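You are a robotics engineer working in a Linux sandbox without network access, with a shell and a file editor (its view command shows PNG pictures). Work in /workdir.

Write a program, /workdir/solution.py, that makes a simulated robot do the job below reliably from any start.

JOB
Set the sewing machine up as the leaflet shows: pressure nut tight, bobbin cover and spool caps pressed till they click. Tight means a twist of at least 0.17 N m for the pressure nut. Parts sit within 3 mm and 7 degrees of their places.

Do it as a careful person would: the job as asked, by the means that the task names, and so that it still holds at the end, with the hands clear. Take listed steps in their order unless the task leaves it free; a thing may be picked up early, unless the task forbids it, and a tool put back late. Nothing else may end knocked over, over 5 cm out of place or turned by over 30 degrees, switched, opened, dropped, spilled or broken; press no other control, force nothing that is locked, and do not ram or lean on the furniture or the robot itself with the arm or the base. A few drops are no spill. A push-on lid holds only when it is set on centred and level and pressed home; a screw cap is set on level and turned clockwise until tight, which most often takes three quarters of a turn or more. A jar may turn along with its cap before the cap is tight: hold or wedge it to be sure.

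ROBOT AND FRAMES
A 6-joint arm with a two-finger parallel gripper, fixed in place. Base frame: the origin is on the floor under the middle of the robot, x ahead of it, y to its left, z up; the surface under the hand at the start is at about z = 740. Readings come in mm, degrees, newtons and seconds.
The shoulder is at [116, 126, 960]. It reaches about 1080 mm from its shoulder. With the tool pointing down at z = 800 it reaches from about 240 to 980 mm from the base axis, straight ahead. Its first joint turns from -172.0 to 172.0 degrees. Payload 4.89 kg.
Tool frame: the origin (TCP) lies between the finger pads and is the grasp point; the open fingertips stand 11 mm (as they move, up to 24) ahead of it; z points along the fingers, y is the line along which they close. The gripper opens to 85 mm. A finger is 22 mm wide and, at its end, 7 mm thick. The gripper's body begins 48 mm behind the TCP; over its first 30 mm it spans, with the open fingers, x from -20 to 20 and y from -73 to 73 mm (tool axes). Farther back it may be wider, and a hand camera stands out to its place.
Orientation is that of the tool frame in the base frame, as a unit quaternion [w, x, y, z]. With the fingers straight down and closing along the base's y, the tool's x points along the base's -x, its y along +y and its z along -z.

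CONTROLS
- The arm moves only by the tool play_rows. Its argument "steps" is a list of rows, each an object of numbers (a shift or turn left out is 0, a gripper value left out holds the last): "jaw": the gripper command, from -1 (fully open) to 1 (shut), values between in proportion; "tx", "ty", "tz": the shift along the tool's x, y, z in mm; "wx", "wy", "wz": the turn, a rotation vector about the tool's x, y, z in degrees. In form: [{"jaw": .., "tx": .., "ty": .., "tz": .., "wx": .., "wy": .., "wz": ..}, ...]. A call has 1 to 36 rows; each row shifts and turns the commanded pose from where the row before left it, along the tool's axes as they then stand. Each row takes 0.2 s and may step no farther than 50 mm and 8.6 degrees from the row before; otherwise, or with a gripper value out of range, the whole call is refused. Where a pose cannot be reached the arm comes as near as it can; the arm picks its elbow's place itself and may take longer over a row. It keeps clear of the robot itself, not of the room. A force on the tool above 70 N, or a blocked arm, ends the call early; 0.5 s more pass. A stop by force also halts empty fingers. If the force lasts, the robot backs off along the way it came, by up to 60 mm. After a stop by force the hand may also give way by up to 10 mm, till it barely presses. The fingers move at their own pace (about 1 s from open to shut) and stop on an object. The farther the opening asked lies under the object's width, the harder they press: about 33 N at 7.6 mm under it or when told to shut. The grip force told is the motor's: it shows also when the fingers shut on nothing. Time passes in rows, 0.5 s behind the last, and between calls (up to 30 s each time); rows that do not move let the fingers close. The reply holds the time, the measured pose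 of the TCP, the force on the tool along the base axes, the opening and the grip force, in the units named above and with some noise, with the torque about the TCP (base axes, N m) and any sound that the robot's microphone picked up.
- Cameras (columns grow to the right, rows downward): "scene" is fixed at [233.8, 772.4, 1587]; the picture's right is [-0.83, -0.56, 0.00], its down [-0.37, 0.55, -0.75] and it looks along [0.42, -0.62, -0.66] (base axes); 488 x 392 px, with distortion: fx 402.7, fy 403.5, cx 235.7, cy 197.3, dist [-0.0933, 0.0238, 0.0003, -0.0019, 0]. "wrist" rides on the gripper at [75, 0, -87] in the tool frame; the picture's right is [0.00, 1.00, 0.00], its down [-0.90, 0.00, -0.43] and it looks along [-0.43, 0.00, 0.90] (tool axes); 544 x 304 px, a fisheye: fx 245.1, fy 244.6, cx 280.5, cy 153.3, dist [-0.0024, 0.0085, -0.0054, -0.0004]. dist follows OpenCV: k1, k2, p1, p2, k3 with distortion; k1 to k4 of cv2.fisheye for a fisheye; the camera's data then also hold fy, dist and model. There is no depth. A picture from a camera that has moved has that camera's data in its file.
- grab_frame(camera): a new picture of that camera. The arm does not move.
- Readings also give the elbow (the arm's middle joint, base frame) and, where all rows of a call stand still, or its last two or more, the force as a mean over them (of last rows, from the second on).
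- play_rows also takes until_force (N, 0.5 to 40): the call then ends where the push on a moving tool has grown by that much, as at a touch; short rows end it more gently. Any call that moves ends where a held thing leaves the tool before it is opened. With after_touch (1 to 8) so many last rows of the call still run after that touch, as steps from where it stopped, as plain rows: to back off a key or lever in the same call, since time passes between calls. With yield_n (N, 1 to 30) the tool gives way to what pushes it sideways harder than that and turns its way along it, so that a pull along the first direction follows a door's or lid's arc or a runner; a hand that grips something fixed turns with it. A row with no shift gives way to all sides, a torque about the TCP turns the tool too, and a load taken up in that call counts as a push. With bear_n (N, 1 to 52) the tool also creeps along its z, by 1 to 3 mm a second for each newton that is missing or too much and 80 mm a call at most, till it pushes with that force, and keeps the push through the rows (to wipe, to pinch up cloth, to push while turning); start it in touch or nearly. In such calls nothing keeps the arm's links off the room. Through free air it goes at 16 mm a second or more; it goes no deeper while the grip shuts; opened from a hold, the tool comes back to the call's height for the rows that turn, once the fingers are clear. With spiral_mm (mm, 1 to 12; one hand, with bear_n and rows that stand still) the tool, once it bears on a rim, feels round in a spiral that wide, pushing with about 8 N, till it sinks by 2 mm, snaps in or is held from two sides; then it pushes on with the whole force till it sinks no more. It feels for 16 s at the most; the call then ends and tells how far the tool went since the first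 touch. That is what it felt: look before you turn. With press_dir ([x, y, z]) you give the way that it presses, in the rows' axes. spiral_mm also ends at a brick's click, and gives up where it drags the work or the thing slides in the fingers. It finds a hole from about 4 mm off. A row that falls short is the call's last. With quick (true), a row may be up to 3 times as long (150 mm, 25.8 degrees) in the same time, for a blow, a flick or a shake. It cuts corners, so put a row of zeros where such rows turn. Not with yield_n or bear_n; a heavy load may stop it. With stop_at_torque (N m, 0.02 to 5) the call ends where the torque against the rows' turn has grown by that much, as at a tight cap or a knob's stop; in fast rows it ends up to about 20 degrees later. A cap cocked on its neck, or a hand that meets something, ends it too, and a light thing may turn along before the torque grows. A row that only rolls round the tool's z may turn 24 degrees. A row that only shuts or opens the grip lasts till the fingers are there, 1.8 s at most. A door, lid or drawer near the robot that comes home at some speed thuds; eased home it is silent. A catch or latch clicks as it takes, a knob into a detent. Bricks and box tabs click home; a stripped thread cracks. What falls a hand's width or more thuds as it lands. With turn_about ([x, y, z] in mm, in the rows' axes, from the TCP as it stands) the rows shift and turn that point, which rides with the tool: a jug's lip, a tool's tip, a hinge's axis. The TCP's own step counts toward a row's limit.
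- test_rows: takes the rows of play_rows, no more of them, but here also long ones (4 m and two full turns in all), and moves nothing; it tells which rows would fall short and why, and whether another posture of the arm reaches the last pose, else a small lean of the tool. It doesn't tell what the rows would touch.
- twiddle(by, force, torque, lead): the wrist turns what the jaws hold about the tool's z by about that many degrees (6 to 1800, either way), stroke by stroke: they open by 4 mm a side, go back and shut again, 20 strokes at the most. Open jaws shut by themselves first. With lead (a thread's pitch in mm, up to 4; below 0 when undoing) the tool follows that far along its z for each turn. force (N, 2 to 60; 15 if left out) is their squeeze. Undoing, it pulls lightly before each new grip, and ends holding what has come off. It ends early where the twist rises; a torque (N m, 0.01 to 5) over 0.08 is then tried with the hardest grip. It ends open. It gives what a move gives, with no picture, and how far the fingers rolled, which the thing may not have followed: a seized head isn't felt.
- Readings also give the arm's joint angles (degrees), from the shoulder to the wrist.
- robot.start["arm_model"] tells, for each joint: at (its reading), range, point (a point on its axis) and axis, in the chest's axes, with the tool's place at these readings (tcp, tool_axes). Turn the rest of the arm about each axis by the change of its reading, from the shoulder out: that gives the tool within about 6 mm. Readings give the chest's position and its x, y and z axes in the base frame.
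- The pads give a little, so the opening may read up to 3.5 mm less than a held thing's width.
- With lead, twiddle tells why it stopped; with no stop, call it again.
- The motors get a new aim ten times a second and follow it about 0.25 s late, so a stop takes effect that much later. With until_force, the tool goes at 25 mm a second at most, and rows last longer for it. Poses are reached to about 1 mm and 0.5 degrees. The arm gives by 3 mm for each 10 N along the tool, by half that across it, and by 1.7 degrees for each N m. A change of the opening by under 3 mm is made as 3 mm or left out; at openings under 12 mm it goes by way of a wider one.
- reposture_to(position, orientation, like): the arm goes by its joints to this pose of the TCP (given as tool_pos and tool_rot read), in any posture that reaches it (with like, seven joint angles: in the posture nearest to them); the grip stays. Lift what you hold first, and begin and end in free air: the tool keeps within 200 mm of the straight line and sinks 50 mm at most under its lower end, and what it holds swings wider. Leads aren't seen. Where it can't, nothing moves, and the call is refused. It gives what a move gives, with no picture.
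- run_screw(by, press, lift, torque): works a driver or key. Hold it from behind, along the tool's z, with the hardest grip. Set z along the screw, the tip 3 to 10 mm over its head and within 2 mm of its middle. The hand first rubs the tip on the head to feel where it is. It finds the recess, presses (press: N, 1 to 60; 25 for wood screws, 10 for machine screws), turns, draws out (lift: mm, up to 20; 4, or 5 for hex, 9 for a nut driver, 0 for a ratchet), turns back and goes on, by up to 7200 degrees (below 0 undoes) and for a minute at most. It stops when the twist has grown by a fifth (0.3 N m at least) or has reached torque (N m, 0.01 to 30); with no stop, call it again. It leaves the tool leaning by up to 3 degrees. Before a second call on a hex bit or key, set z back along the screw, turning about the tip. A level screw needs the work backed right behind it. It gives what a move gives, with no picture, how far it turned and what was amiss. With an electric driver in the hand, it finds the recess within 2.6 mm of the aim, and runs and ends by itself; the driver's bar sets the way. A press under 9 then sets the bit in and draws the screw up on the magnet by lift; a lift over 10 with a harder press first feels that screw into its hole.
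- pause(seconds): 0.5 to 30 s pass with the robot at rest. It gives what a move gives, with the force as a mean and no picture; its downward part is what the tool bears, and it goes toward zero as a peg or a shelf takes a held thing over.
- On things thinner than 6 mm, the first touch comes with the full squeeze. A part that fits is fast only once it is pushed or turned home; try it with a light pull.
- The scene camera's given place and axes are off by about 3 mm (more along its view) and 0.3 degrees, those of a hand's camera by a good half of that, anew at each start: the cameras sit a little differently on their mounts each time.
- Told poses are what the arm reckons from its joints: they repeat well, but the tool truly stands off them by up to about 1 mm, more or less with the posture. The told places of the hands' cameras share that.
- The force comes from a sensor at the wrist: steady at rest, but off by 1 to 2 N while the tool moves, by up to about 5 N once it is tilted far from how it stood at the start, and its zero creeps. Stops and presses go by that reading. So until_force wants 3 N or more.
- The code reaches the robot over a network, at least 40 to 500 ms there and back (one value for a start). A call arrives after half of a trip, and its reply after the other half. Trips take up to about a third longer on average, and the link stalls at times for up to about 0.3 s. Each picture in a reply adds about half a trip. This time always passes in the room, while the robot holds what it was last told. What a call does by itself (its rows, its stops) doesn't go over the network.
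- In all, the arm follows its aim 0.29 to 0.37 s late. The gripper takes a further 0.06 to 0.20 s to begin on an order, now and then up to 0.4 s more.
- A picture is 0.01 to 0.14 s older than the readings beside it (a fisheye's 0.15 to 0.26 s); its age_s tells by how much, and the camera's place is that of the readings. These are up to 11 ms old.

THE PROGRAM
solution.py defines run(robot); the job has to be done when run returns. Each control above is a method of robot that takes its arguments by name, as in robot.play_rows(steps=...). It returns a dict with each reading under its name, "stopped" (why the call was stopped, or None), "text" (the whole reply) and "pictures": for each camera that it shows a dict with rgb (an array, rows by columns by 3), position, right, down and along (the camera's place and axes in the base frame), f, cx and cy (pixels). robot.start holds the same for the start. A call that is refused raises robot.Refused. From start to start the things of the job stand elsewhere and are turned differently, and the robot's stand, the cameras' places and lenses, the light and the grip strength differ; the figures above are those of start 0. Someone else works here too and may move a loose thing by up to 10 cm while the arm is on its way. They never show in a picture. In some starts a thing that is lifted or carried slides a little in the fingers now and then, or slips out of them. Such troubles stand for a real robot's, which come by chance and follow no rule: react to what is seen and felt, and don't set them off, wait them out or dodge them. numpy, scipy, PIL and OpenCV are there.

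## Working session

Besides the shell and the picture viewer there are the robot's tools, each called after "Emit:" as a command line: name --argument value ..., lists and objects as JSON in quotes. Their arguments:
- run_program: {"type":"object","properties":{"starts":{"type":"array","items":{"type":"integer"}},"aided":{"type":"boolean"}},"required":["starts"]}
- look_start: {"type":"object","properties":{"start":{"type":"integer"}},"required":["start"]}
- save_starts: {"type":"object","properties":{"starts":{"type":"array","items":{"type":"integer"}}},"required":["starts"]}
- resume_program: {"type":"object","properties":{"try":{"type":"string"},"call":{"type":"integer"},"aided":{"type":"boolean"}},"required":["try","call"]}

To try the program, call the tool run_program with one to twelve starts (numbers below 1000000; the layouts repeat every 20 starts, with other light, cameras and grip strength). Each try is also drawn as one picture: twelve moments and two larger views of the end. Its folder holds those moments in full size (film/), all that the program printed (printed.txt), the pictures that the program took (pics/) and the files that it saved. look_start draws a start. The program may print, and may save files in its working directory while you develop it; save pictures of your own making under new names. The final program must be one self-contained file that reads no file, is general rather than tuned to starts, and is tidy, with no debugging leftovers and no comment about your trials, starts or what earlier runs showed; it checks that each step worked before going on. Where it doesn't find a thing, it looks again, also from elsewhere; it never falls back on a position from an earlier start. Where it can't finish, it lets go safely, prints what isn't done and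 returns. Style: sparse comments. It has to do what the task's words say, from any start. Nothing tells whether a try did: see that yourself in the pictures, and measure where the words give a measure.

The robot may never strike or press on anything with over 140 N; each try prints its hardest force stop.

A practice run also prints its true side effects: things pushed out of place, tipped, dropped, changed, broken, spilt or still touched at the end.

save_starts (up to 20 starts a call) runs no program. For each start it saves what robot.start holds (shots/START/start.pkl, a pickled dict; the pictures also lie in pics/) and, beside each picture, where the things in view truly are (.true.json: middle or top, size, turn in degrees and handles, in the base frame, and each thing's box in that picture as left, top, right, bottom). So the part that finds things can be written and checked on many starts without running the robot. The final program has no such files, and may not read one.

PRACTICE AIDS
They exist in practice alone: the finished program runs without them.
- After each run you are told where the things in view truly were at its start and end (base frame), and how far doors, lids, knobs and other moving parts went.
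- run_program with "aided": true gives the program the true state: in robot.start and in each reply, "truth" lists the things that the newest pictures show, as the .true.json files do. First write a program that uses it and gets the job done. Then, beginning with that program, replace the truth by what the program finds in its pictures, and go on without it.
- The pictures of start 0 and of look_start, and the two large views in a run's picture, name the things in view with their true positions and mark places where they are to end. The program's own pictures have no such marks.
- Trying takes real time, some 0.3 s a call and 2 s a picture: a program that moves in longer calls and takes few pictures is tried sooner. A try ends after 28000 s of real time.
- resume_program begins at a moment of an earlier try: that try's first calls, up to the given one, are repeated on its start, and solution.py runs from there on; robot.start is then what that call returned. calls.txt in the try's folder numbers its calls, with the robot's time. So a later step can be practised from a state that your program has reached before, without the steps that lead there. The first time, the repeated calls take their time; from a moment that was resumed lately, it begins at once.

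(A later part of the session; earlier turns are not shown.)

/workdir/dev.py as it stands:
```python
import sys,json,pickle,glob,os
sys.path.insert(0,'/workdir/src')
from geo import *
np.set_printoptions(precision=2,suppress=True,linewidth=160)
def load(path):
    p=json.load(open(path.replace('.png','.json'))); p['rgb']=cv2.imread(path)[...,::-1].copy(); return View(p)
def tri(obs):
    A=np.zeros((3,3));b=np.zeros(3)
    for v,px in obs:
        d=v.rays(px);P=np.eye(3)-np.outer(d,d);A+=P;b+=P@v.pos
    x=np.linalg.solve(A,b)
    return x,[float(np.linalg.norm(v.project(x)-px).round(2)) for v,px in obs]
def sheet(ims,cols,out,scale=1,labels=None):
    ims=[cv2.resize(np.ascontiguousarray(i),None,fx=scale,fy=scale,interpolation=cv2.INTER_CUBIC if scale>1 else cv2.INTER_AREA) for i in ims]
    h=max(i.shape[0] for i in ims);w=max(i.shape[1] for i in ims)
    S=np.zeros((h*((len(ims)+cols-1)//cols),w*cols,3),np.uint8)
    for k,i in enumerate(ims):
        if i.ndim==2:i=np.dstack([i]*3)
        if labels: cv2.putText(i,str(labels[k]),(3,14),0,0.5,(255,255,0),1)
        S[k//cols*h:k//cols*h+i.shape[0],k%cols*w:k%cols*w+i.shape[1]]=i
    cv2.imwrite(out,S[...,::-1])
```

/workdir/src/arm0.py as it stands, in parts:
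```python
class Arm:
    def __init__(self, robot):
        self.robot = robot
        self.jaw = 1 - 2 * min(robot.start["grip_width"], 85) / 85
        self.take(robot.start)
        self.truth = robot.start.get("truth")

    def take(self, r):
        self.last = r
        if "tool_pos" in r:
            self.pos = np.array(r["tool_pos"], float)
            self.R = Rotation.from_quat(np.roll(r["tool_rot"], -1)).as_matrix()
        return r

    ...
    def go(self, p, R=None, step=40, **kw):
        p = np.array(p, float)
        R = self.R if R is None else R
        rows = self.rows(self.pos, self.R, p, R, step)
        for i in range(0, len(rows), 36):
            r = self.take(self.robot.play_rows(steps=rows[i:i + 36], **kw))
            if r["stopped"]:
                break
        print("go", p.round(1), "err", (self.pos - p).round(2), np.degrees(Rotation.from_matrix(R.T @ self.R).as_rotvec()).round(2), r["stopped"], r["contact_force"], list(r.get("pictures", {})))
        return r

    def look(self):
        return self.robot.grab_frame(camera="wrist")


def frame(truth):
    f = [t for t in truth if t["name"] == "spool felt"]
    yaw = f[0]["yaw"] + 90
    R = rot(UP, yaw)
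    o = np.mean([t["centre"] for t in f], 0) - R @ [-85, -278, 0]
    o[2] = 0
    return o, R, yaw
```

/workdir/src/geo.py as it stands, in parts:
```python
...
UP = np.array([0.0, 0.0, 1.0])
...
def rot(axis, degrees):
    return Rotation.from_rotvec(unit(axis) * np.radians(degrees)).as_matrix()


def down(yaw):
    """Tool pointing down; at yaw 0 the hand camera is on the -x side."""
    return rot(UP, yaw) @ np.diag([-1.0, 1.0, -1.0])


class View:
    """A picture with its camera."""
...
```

View /workdir/v/a.png

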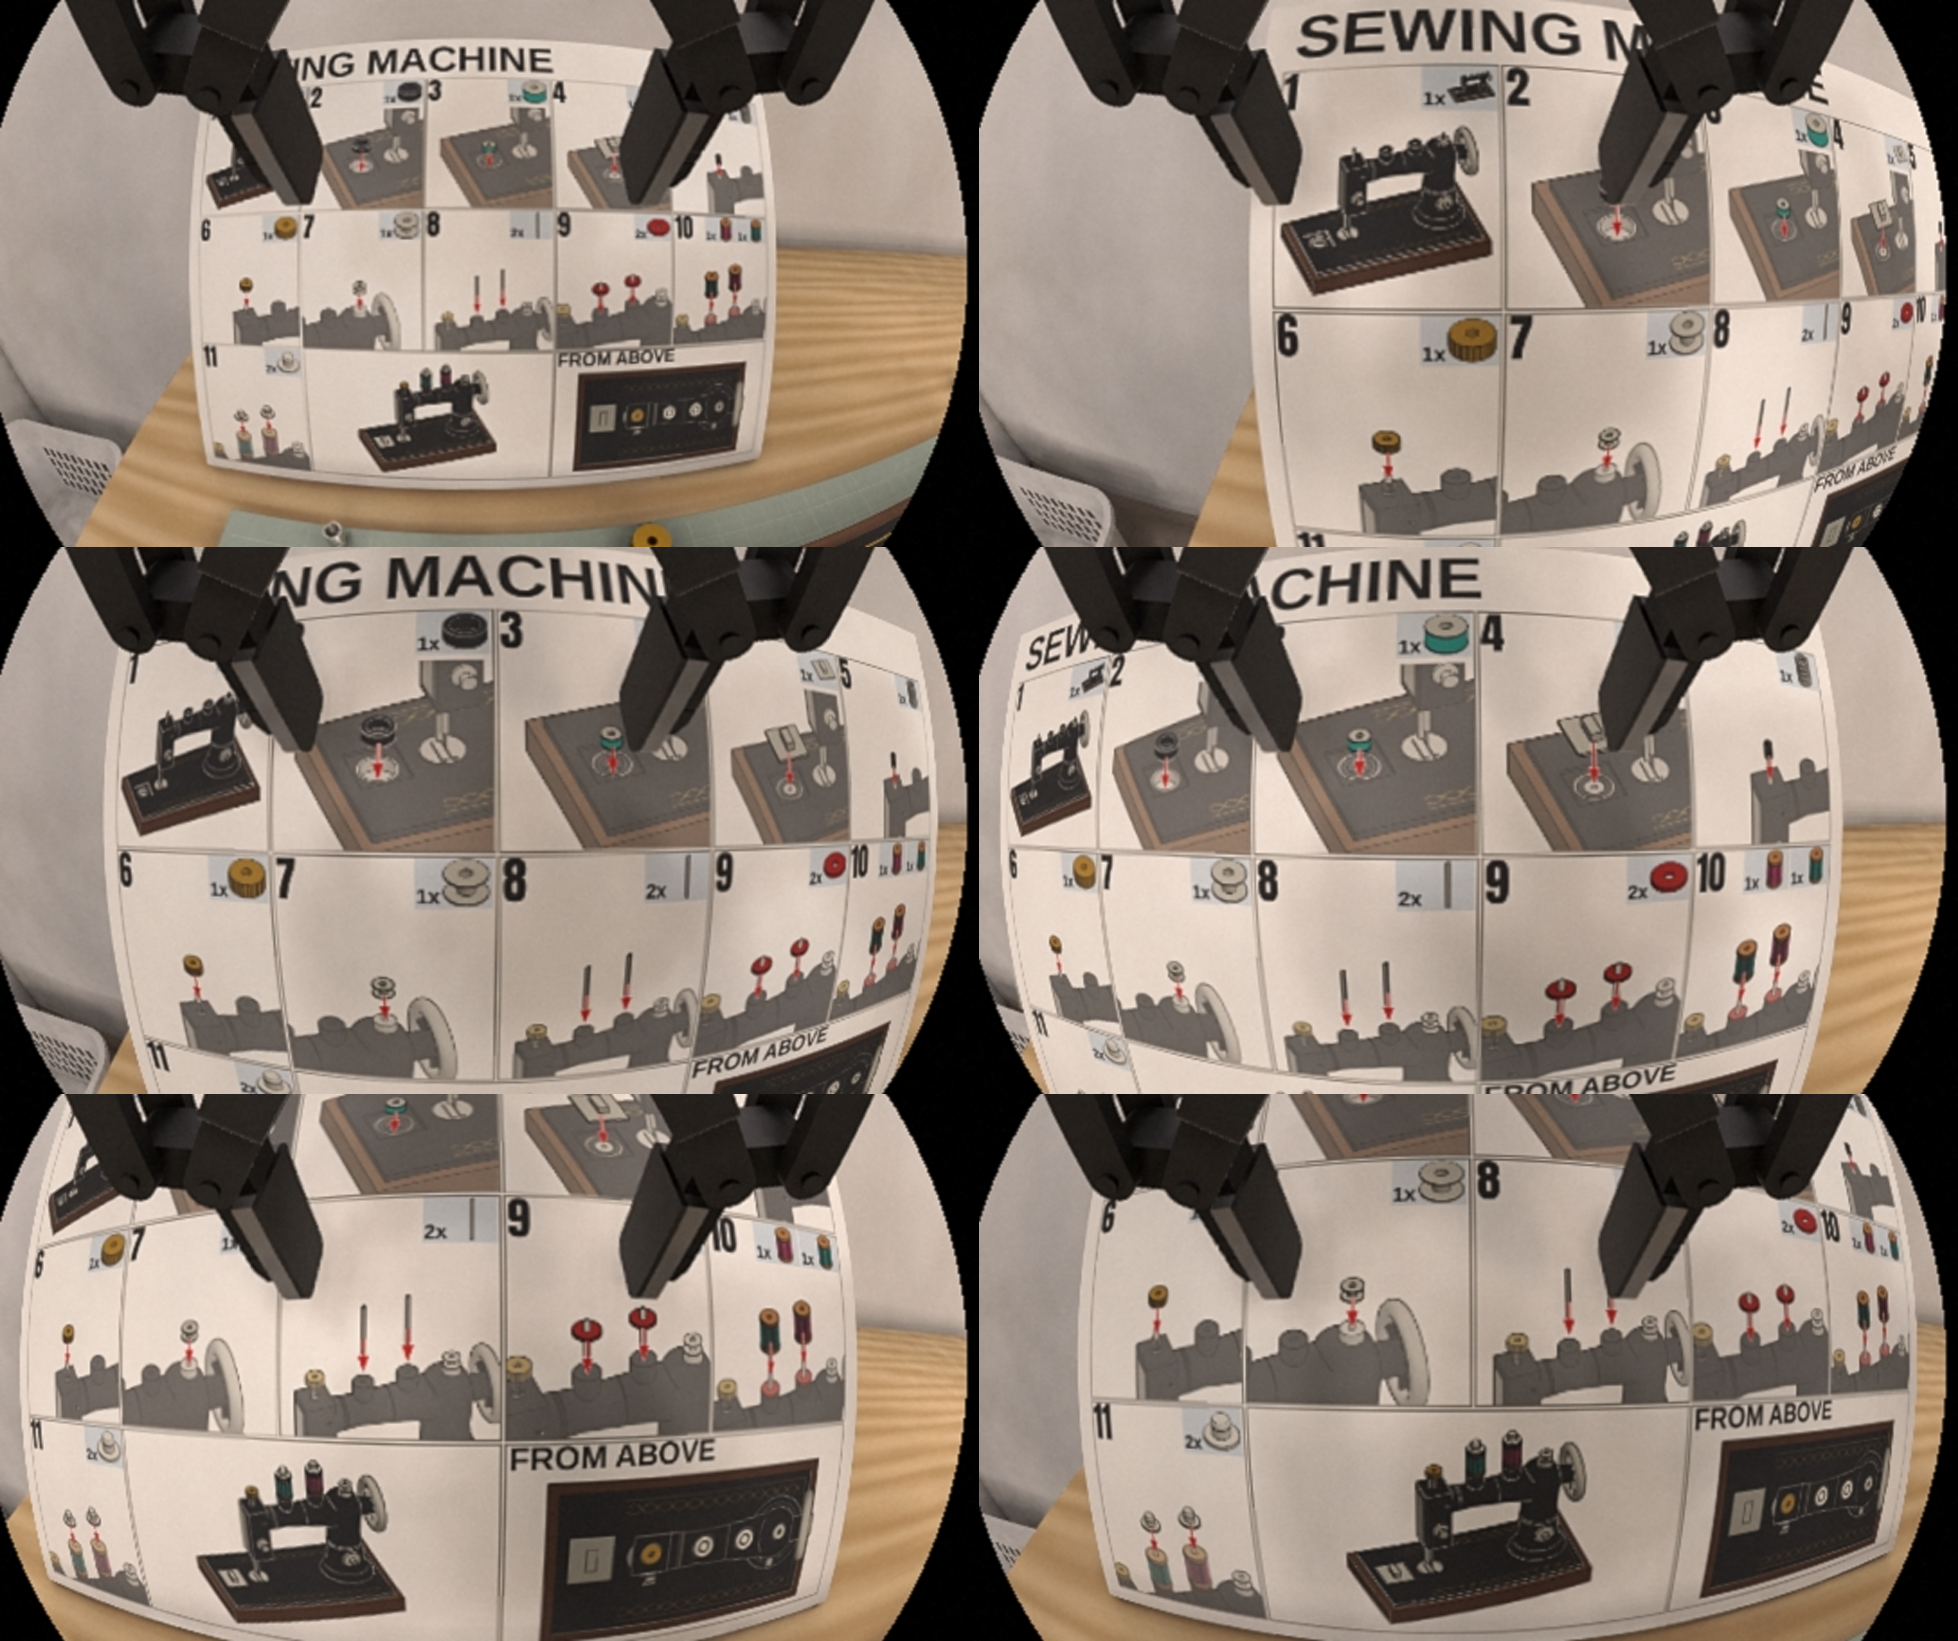

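View /workdir/v/b.png

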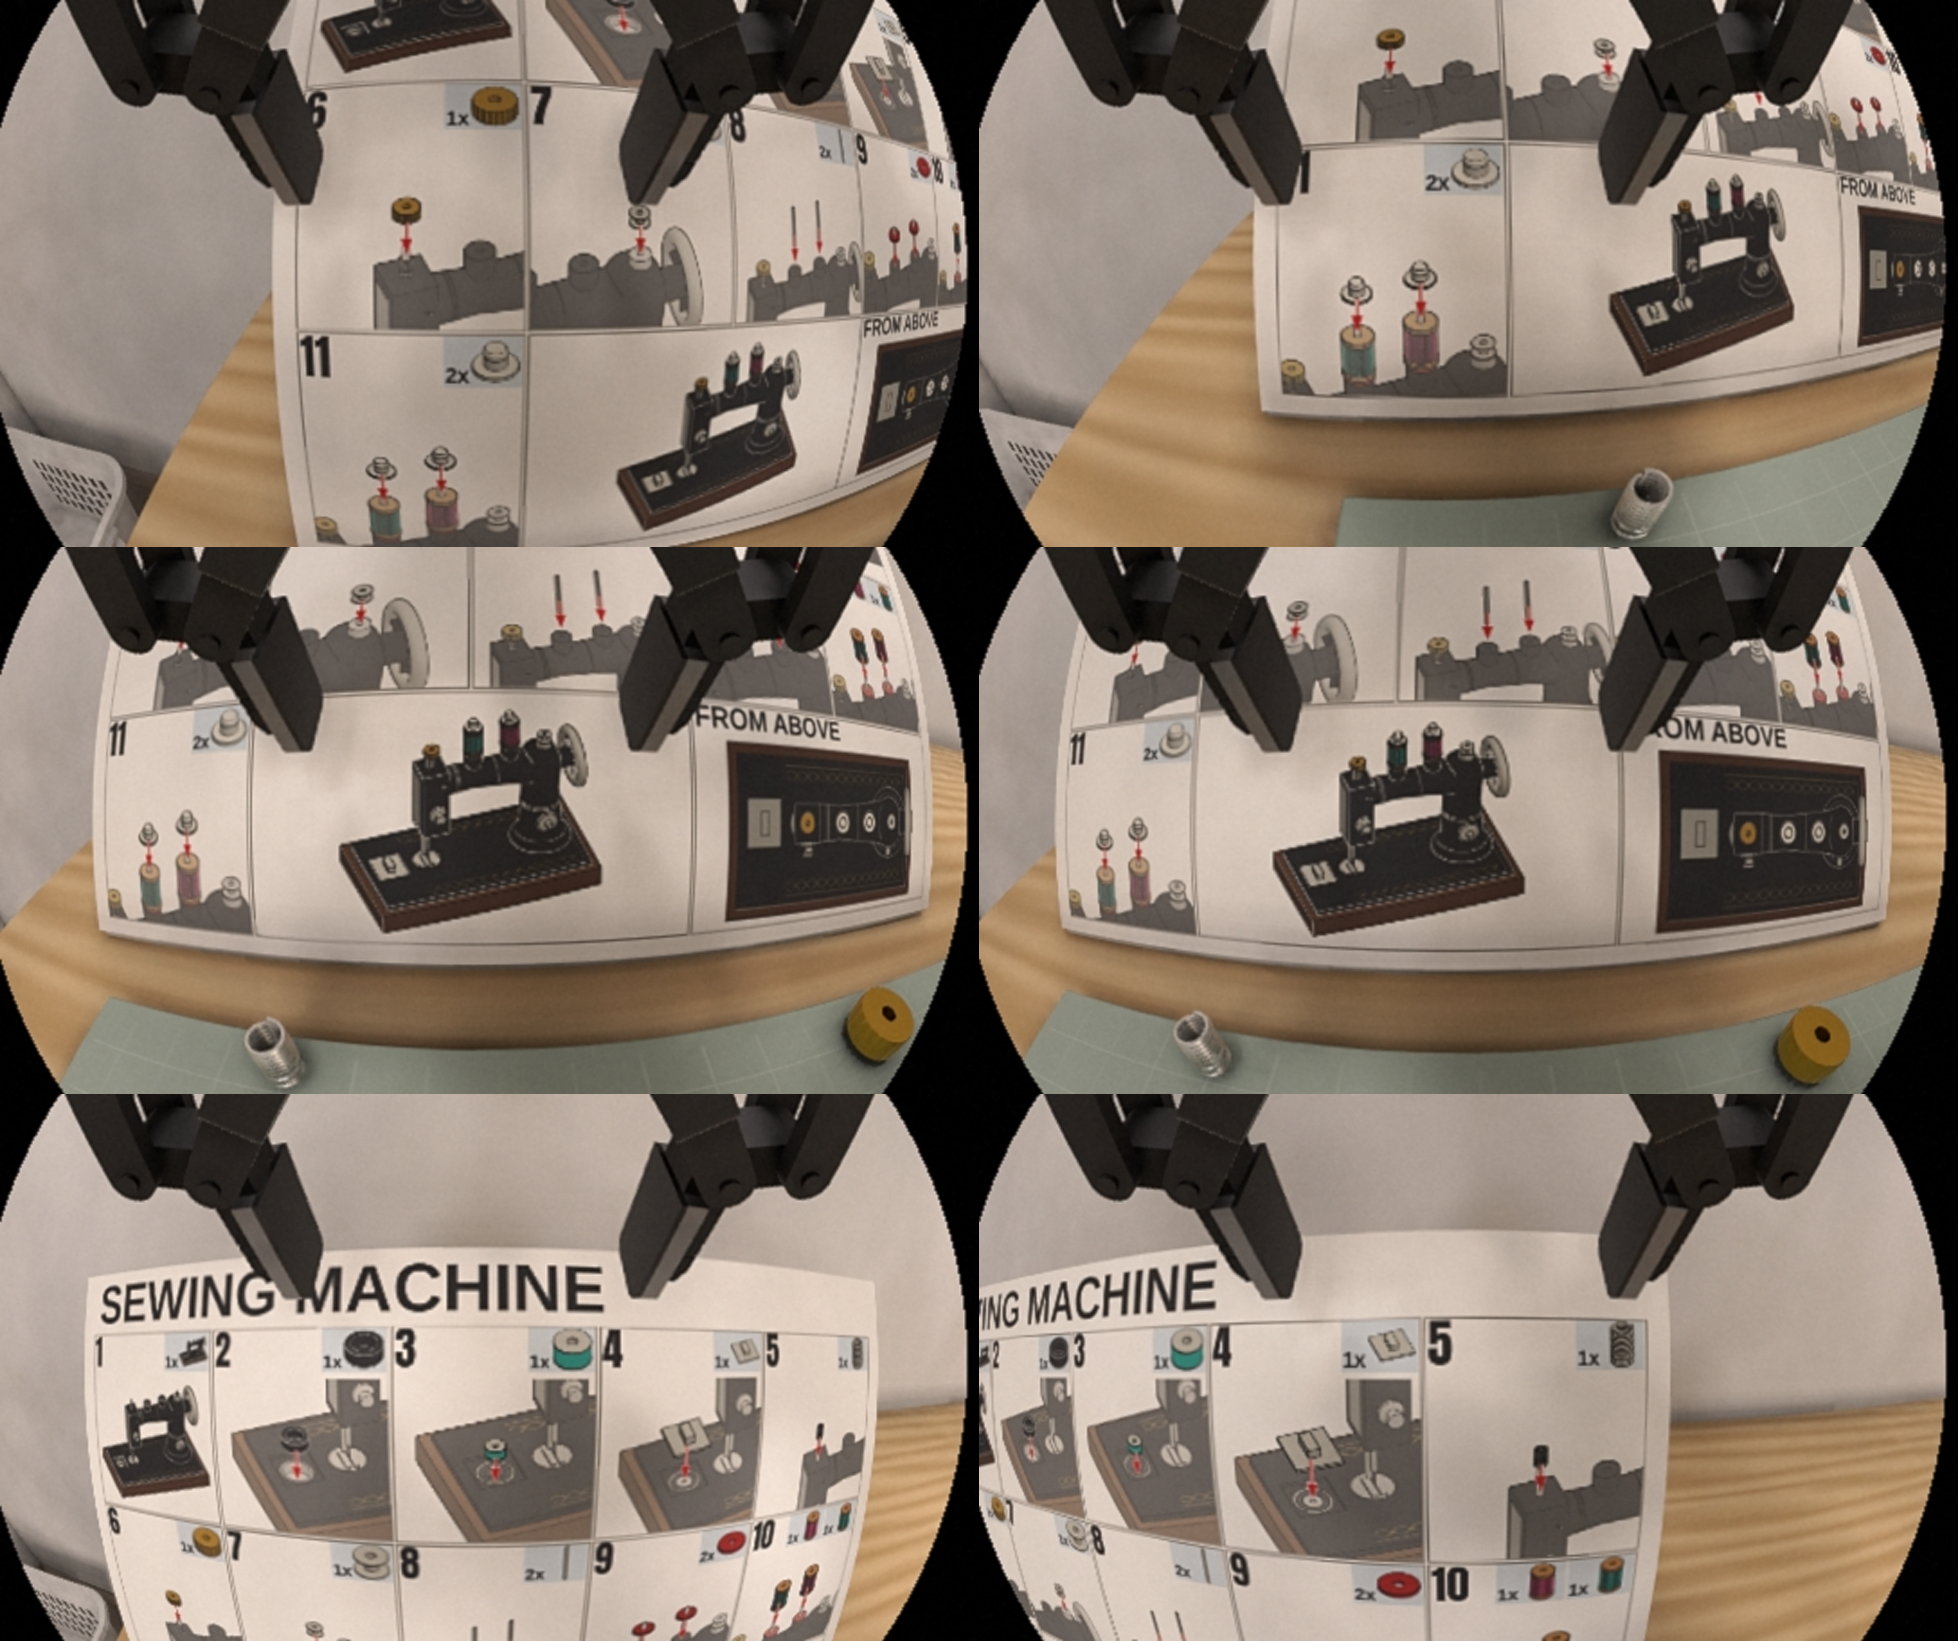

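```bash
cd /workdir
cat > t.py <<'E'
from dev import *
fs=sorted(glob.glob('runs/003_start0/pics/*wrist.png'))
ims=[load(f).rgb for f in fs]
sheet([ims[i] for i in (14,16,18,19,21,22)],2,'v/a.png',1.8)
E
python3 t.py
```

```text
(no output)
```

View /workdir/v/a.png

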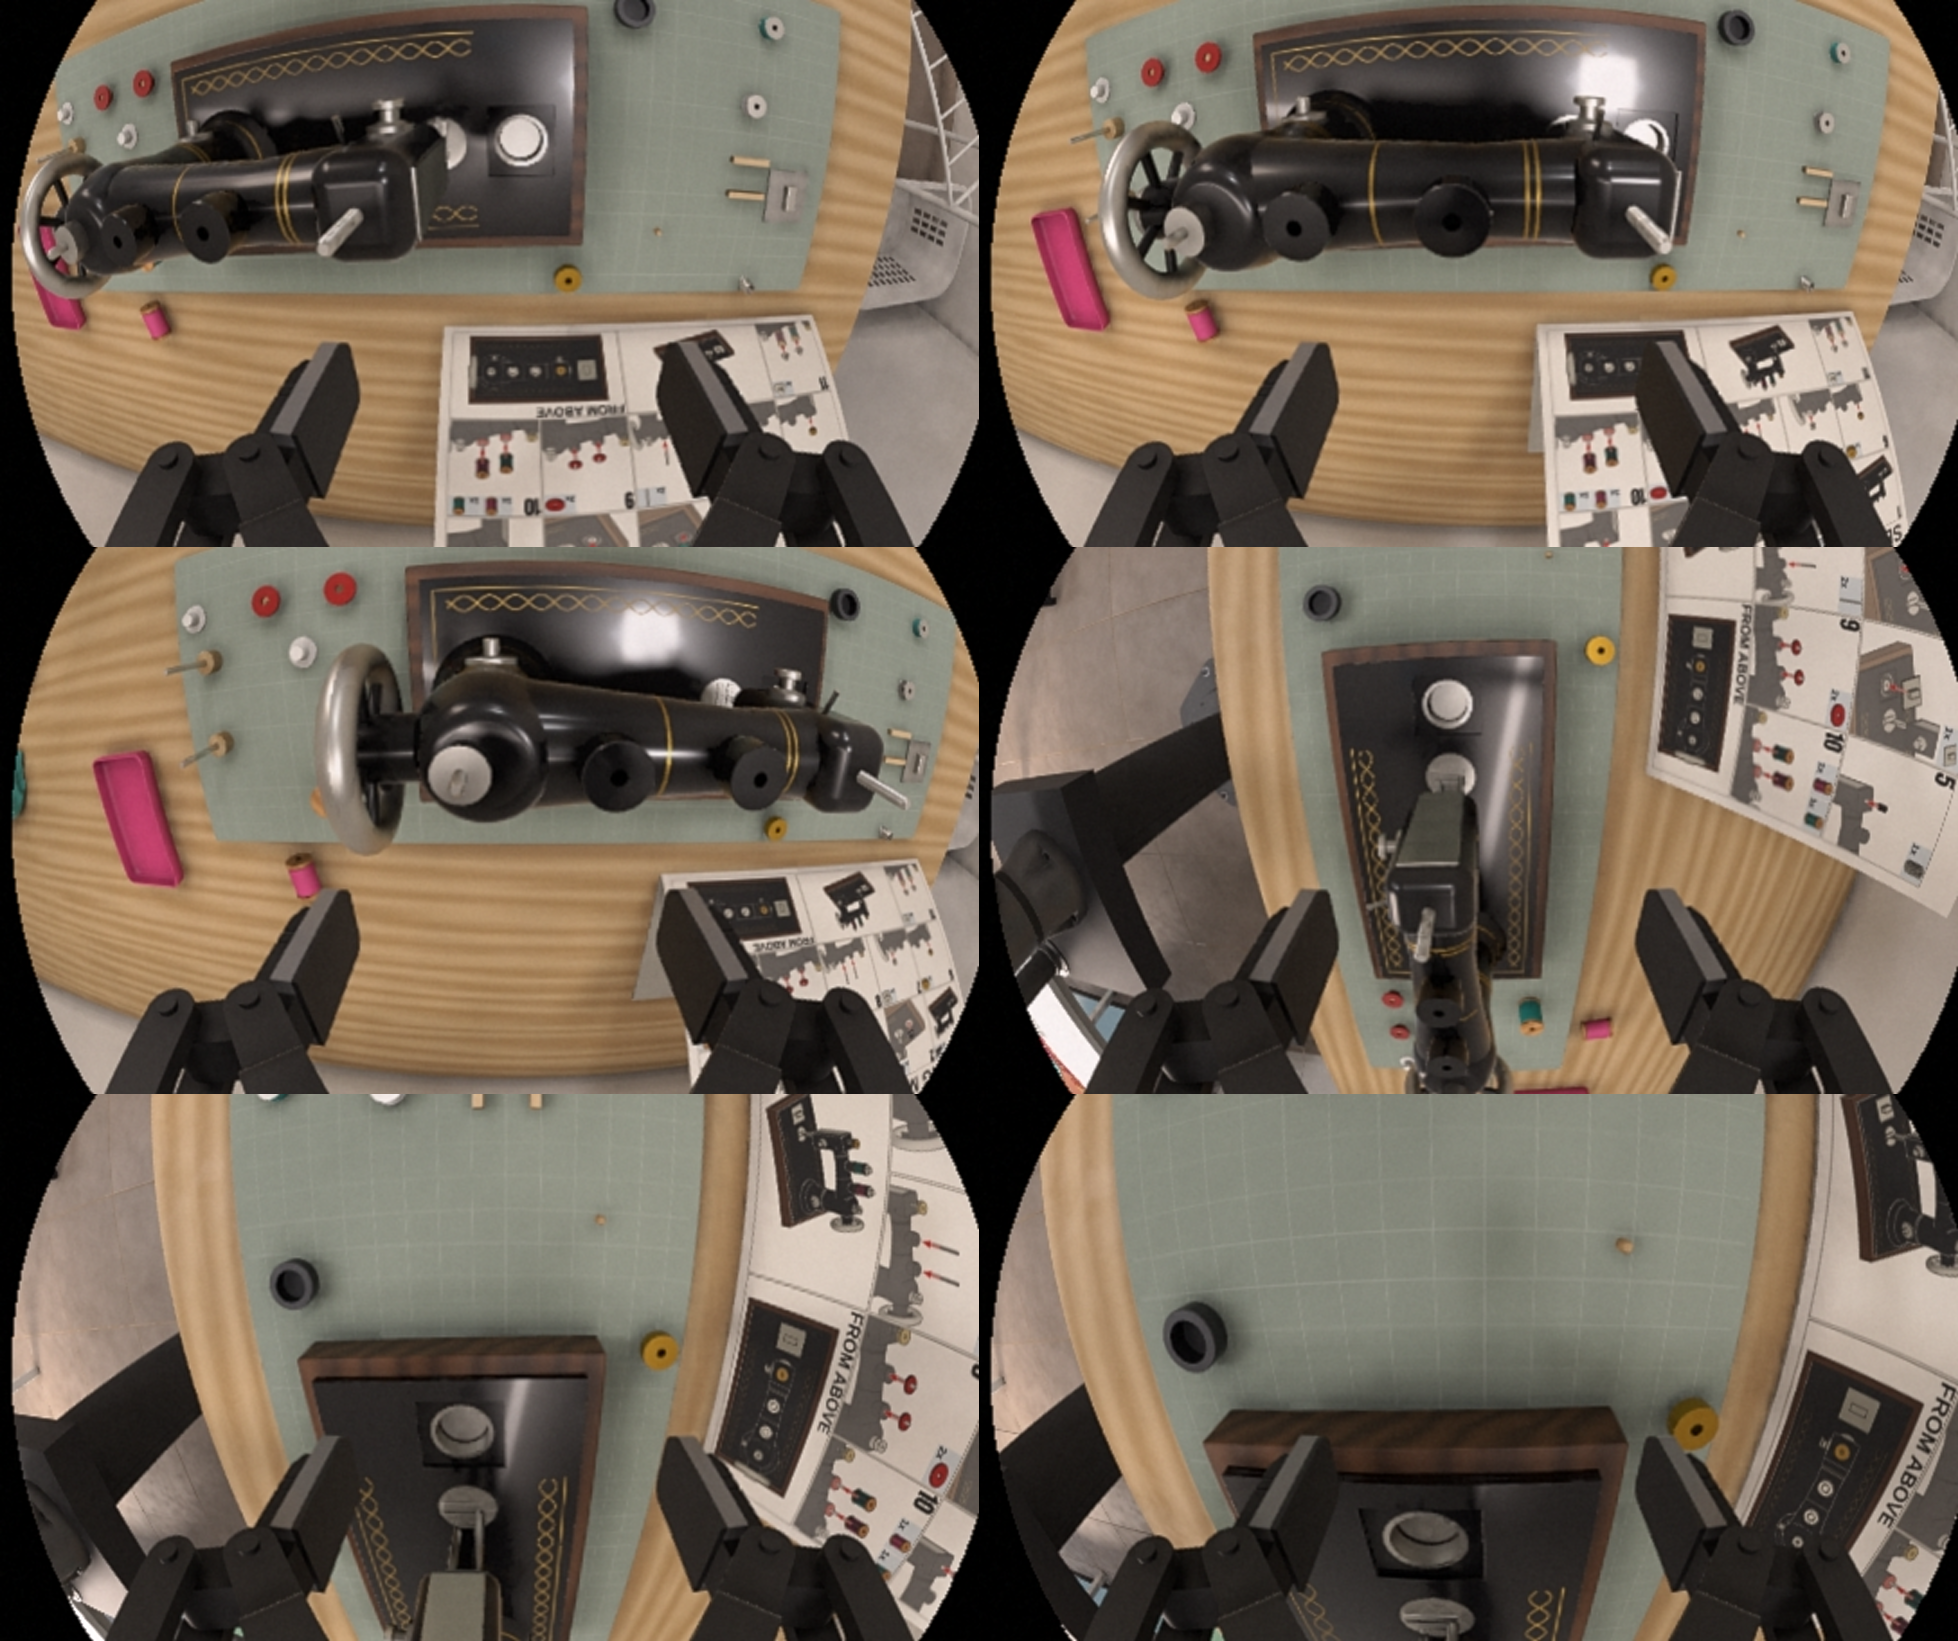

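```bash
cd /workdir; python3 - <<'E'
s=open('src/arm0.py').read()
s=s.replace('''        self.truth = robot''','''        self.cp, self.cR = self.pos, self.R
        self.truth = robot''')
s=s.replace('''        R = self.R if R is None else R
        rows = self.rows(self.pos, self.R, p, R, step)''','''        R = self.cR if R is None else R
        rows = self.rows(self.cp, self.cR, p, R, step)
        self.cp, self.cR = p, R''')
s=s.replace('''            if r["stopped"]:
                break''','''            if r["stopped"]:
                self.cp, self.cR = self.pos, self.R
                break''')
s=s.replace('''list(r.get("pictures", {})))''','''r["grip_width"], r["joint angles"])''')
s=s.replace('''    def look(self):
        return self.robot.grab_frame(camera="wrist")''','''    def look(self, cam="wrist"):
        import pickle
        r = self.take(self.robot.pause(seconds=0.5))
        g = self.robot.grab_frame(camera=cam)
        self.n = getattr(self, "n", 0) + 1
        print("  look", self.n, (self.pos - self.cp).round(2))
        pickle.dump((r, g["pictures"][cam]), open("s%03d.pkl" % self.n, "wb"))
        return g''')
open('src/arm0.py','w').write(s)
E
cat > src/x1.py <<'E'

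def run(robot):
    a = Arm(robot)
    T = robot.start["truth"]
    o, M, yaw = frame(T)
    W = lambda *p: o + M @ np.array(p, float)
    sv = View(robot.start["pictures"]["scene"])
    rt, dn, al = sv.axes.T
    p = sv.pos + al * 450 + dn * 130
    R = np.array([rt, np.cross(dn, rt), dn]).T
    a.go(p, R); a.look("scene")
    R2 = R @ rot(UP, 90)
    a.go(p, R2); a.look("scene")
    for j in (-0.4, 0, 0.3, 0.7, 1):
        a.jaw = j
        a.go(p, R2); a.look("scene"); a.look()
    a.go(p, R); a.look("scene")
    a.jaw = -1
    a.go(W(0, 250, 1100), down(yaw))
    for y, d in ((60, 0), (-20, 0), (-110, 0), (-110, 90), (-20, 90), (-20, 150), (-20, 0), (-110, -90), (-20, -90), (60, -90), (60, -150)):
        a.go(W(30, y, 1025), down(yaw + d)); a.look()
    a.go(W(30, 160, 1030), down(yaw - 90))
    a.go(W(30, 160, 830), down(yaw - 90)); a.look()
    for d in ([.3, 0, 0], [.3, 0, 0], [0, .3, 0], [0, -.3, 0], [-.3, 0, 0], [0, 0, .3], [0, 0, -.3], [0, 0, 0], [1, 0, 0], [0, 1, 0]):
        a.go(a.cp + d)
    a.go(W(-30, 300, 850), down(yaw - 90)); a.look()
    for n in ("bobbin case", "full bobbin", "empty bobbin", "bobbin cover", "presser spring"):
        c = np.array([t for t in T if t["name"] == n][0]["centre"])
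        for d in (-90, 0):
            a.go(c + [0, 0, 45], down(yaw + d)); a.look()
    a.go(W(-200, 300, 900), down(yaw))
    R = M @ rot([0, 1, 0], -40) @ down(0)
    a.go(W(-160, 100, 880), R); a.look()
    a.go(W(-160, -100, 880), R); a.look()
    a.go(W(-200, -300, 900), down(yaw))
    for c, h in (((-85, -313), 795), ((-35, -284), 795), ((-40, -383), 850), ((89, -260), 830), ((188, -320), 810)):
        for d in (0, 90):
            a.go([*a.cp[:2], 900])
            a.go(W(*c, 900), down(yaw + d))
            a.go(W(*c, h)); a.look()
    a.go([*a.cp[:2], 1000])
E
cat src/geo.py src/arm0.py src/x1.py > solution.py
```

```text
(no output)
```

Emit:
run_program --starts '[0]' --aided true

```text
start 0: the program ran to its end; ended at 218 s after 174 calls; force stops 1, the hardest at 135 N; side effects: none; picture: runs/004_start0/film.png
truly, at the start (base frame, mm): bobbin case middle [527.0, 270.0, 757.0], turned 96.0 degrees; full bobbin middle [522.0, 400.0, 756.0], turned -116.0 degrees; empty bobbin middle [596.0, 386.0, 756.0], turned 173.0 degrees; presser spring middle [770.0, 409.0, 760.0], turned 8.0 degrees; spool pin middle [673.0, -325.0, 786.0], turned -90.0 degrees; spool felt middle [548.0, -185.0, 761.0], turned -90.0 degrees; teal spool middle [722.0, -202.0, 771.0], turned -106.0 degrees; spool pin middle [593.0, -325.0, 786.0], turned -90.0 degrees; spool felt middle [548.0, -255.0, 761.0], turned -90.0 degrees; pink spool middle [821.0, -262.0, 754.0], turned -84.0 degrees; bobbin cover middle [678.0, 440.0, 756.0], turned 93.0 degrees; pressure nut middle [762.0, 224.0, 757.0], turned 77.0 degrees; spool cap middle [549.0, -343.0, 757.0], turned 166.0 degrees; spool cap middle [598.0, -226.0, 757.0], turned 178.0 degrees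; sewing machine middle [633.0, 58.0, 872.0], turned -90.0 degrees
truly, at the end (base frame, mm): bobbin case middle [527.0, 270.0, 757.0], turned 96.0 degrees; full bobbin middle [522.0, 400.0, 756.0], turned -116.0 degrees; empty bobbin middle [596.0, 386.0, 756.0], turned 173.0 degrees; presser spring middle [770.0, 409.0, 760.0], turned 8.0 degrees; spool pin middle [673.0, -325.0, 786.0], turned -90.0 degrees; spool felt middle [548.0, -185.0, 761.0], turned -90.0 degrees; teal spool middle [722.0, -202.0, 771.0], turned -106.0 degrees; spool pin middle [593.0, -325.0, 786.0], turned -90.0 degrees; spool felt middle [548.0, -255.0, 761.0], turned -90.0 degrees; pink spool middle [821.0, -262.0, 754.0], turned -84.0 degrees; bobbin cover middle [678.0, 440.0, 756.0], turned 93.0 degrees; pressure nut middle [762.0, 224.0, 757.0], turned 77.0 degrees; spool cap middle [549.0, -343.0, 757.0], turned 166.0 degrees; spool cap middle [598.0, -226.0, 757.0], turned 178.0 degrees; pink tray middle [758.0, -495.0, 751.0], turned 0.0 degrees; sewing machine middle [633.0, 58.0, 872.0], turned -90.0 degrees
 0.0, 96.3, 119.9, 92.7, -40.9]
go [ 593. -325.  850.] err [-5.5 -2.2  4.5] [1.49 2.41 1.83] None [0.7, -0.3, 1.0] 85.1 [-43.2, 28.1, 0.0, 99.2, 126.5, 92.7, -41.3]
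  look 43 [-5.6 -2.   4.7]
go [ 593. -325.  900.] err [-4.  -0.5  4.8] [1.6  2.29 1.83] None [0.5, -0.5, 0.0] 85.1 [-43.0, 24.3, 0.0, 96.4, 119.9, 92.7, -41.1]
go [ 593. -325.  900.] err [-3.8 -0.5  4.5] [-2.68  1.54  1.7 ] None [0.9, -0.6, 0.7] 85.1 [-42.9, 24.4, 0.0, 96.1, 119.6, 92.9, -131.1]
go [ 593. -325.  850.] err [-5.9 -2.2  4.3] [-2.59  1.46  1.94] None [1.0, -0.8, 0.1] 85.1 [-43.1, 28.1, 0.0, 99.1, 126.3, 92.9, -131.2]
  look 44 [-5.8 -1.9  4.2]
go [ 593. -325.  900.] err [-4.2 -0.4  4.9] [-2.51  1.54  1.86] None [0.9, -1.4, -0.4] 85.1 [-42.9, 24.3, 0.0, 96.3, 119.7, 92.9, -131.0]
go [ 722. -202.  900.] err [-0.5 -4.5 -5.1] [1.61 2.75 1.83] None [-0.1, -1.3, 0.8] 85.1 [-27.6, 34.0, 0.0, 82.2, 114.5, 92.6, -25.7]
go [ 722. -202.  830.] err [-3.  -6.7 -4.5] [1.49 2.63 1.72] None [1.2, -0.8, 1.1] 85.1 [-27.8, 38.5, 0.0, 86.1, 123.0, 92.6, -26.0]
  look 45 [-3.2 -6.6 -4.5]
go [ 722. -202.  900.] err [-0.5 -4.7 -5.3] [1.49 2.63 1.72] None [0.8, -0.4, 0.6] 85.1 [-27.6, 34.0, 0.0, 82.3, 114.6, 92.6, -25.8]
go [ 722. -202.  900.] err [-0.6 -4.9 -5.1] [-2.59  1.62  1.78] None [0.7, -0.6, 0.0] 85.1 [-27.6, 34.0, 0.0, 82.2, 114.6, 92.7, -115.7]
go [ 722. -202.  830.] err [-3.1 -7.  -4.5] [-2.59  1.62  2.03] None [1.3, -0.2, 0.8] 85.1 [-27.8, 38.5, 0.0, 86.1, 122.9, 92.7, -115.8]
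  look 46 [-3.3 -6.9 -4.8]
go [ 722. -202.  900.] err [ 0.  -4.1 -4.8] [-2.59  1.62  2.03] None [0.5, -0.9, 0.8] 85.1 [-27.5, 33.9, 0.0, 82.2, 114.5, 92.7, -115.4]
go [ 821. -262.  900.] err [-2.2 -8.2 -7.1] [1.72 2.75 1.83] None [0.3, -1.3, 0.7] 85.1 [-28.3, 49.5, 0.0, 55.0, 102.9, 92.8, -26.4]
go [ 821. -262.  810.] err [ -6.7 -10.2  -7.2] [1.72 2.63 1.72] None [0.6, -1.3, 0.5] 85.1 [-28.6, 53.9, 0.0, 60.8, 113.1, 92.8, -26.8]
  look 47 [-6.3 -9.9 -7.2]
go [ 821. -262.  900.] err [-2.3 -7.8 -7.7] [1.72 2.63 1.72] None [1.0, -0.3, 0.5] 85.1 [-28.3, 49.5, 0.0, 55.2, 103.1, 92.8, -26.5]
go [ 821. -262.  900.] err [-2.2 -8.1 -7.2] [-2.35  1.7   1.7 ] None [0.4, -0.6, 0.5] 85.1 [-28.4, 49.4, 0.0, 55.4, 103.5, 92.6, -116.6]
go [ 821. -262.  810.] err [ -6.  -10.5  -7.2] [-2.43  1.62  1.86] None [0.8, 0.0, 0.9] 85.1 [-28.7, 53.8, 0.0, 60.9, 113.4, 92.6, -116.8]
  look 48 [ -6.4 -10.3  -7.5]
go [ 821. -262. 1000.] err [ 2.1 -4.9 -7. ] [-2.27  1.78  1.86] None [1.4, -0.7, 1.0] 85.1 [-28.0, 47.4, 0.0, 44.1, 90.2, 92.6, -116.2]
```

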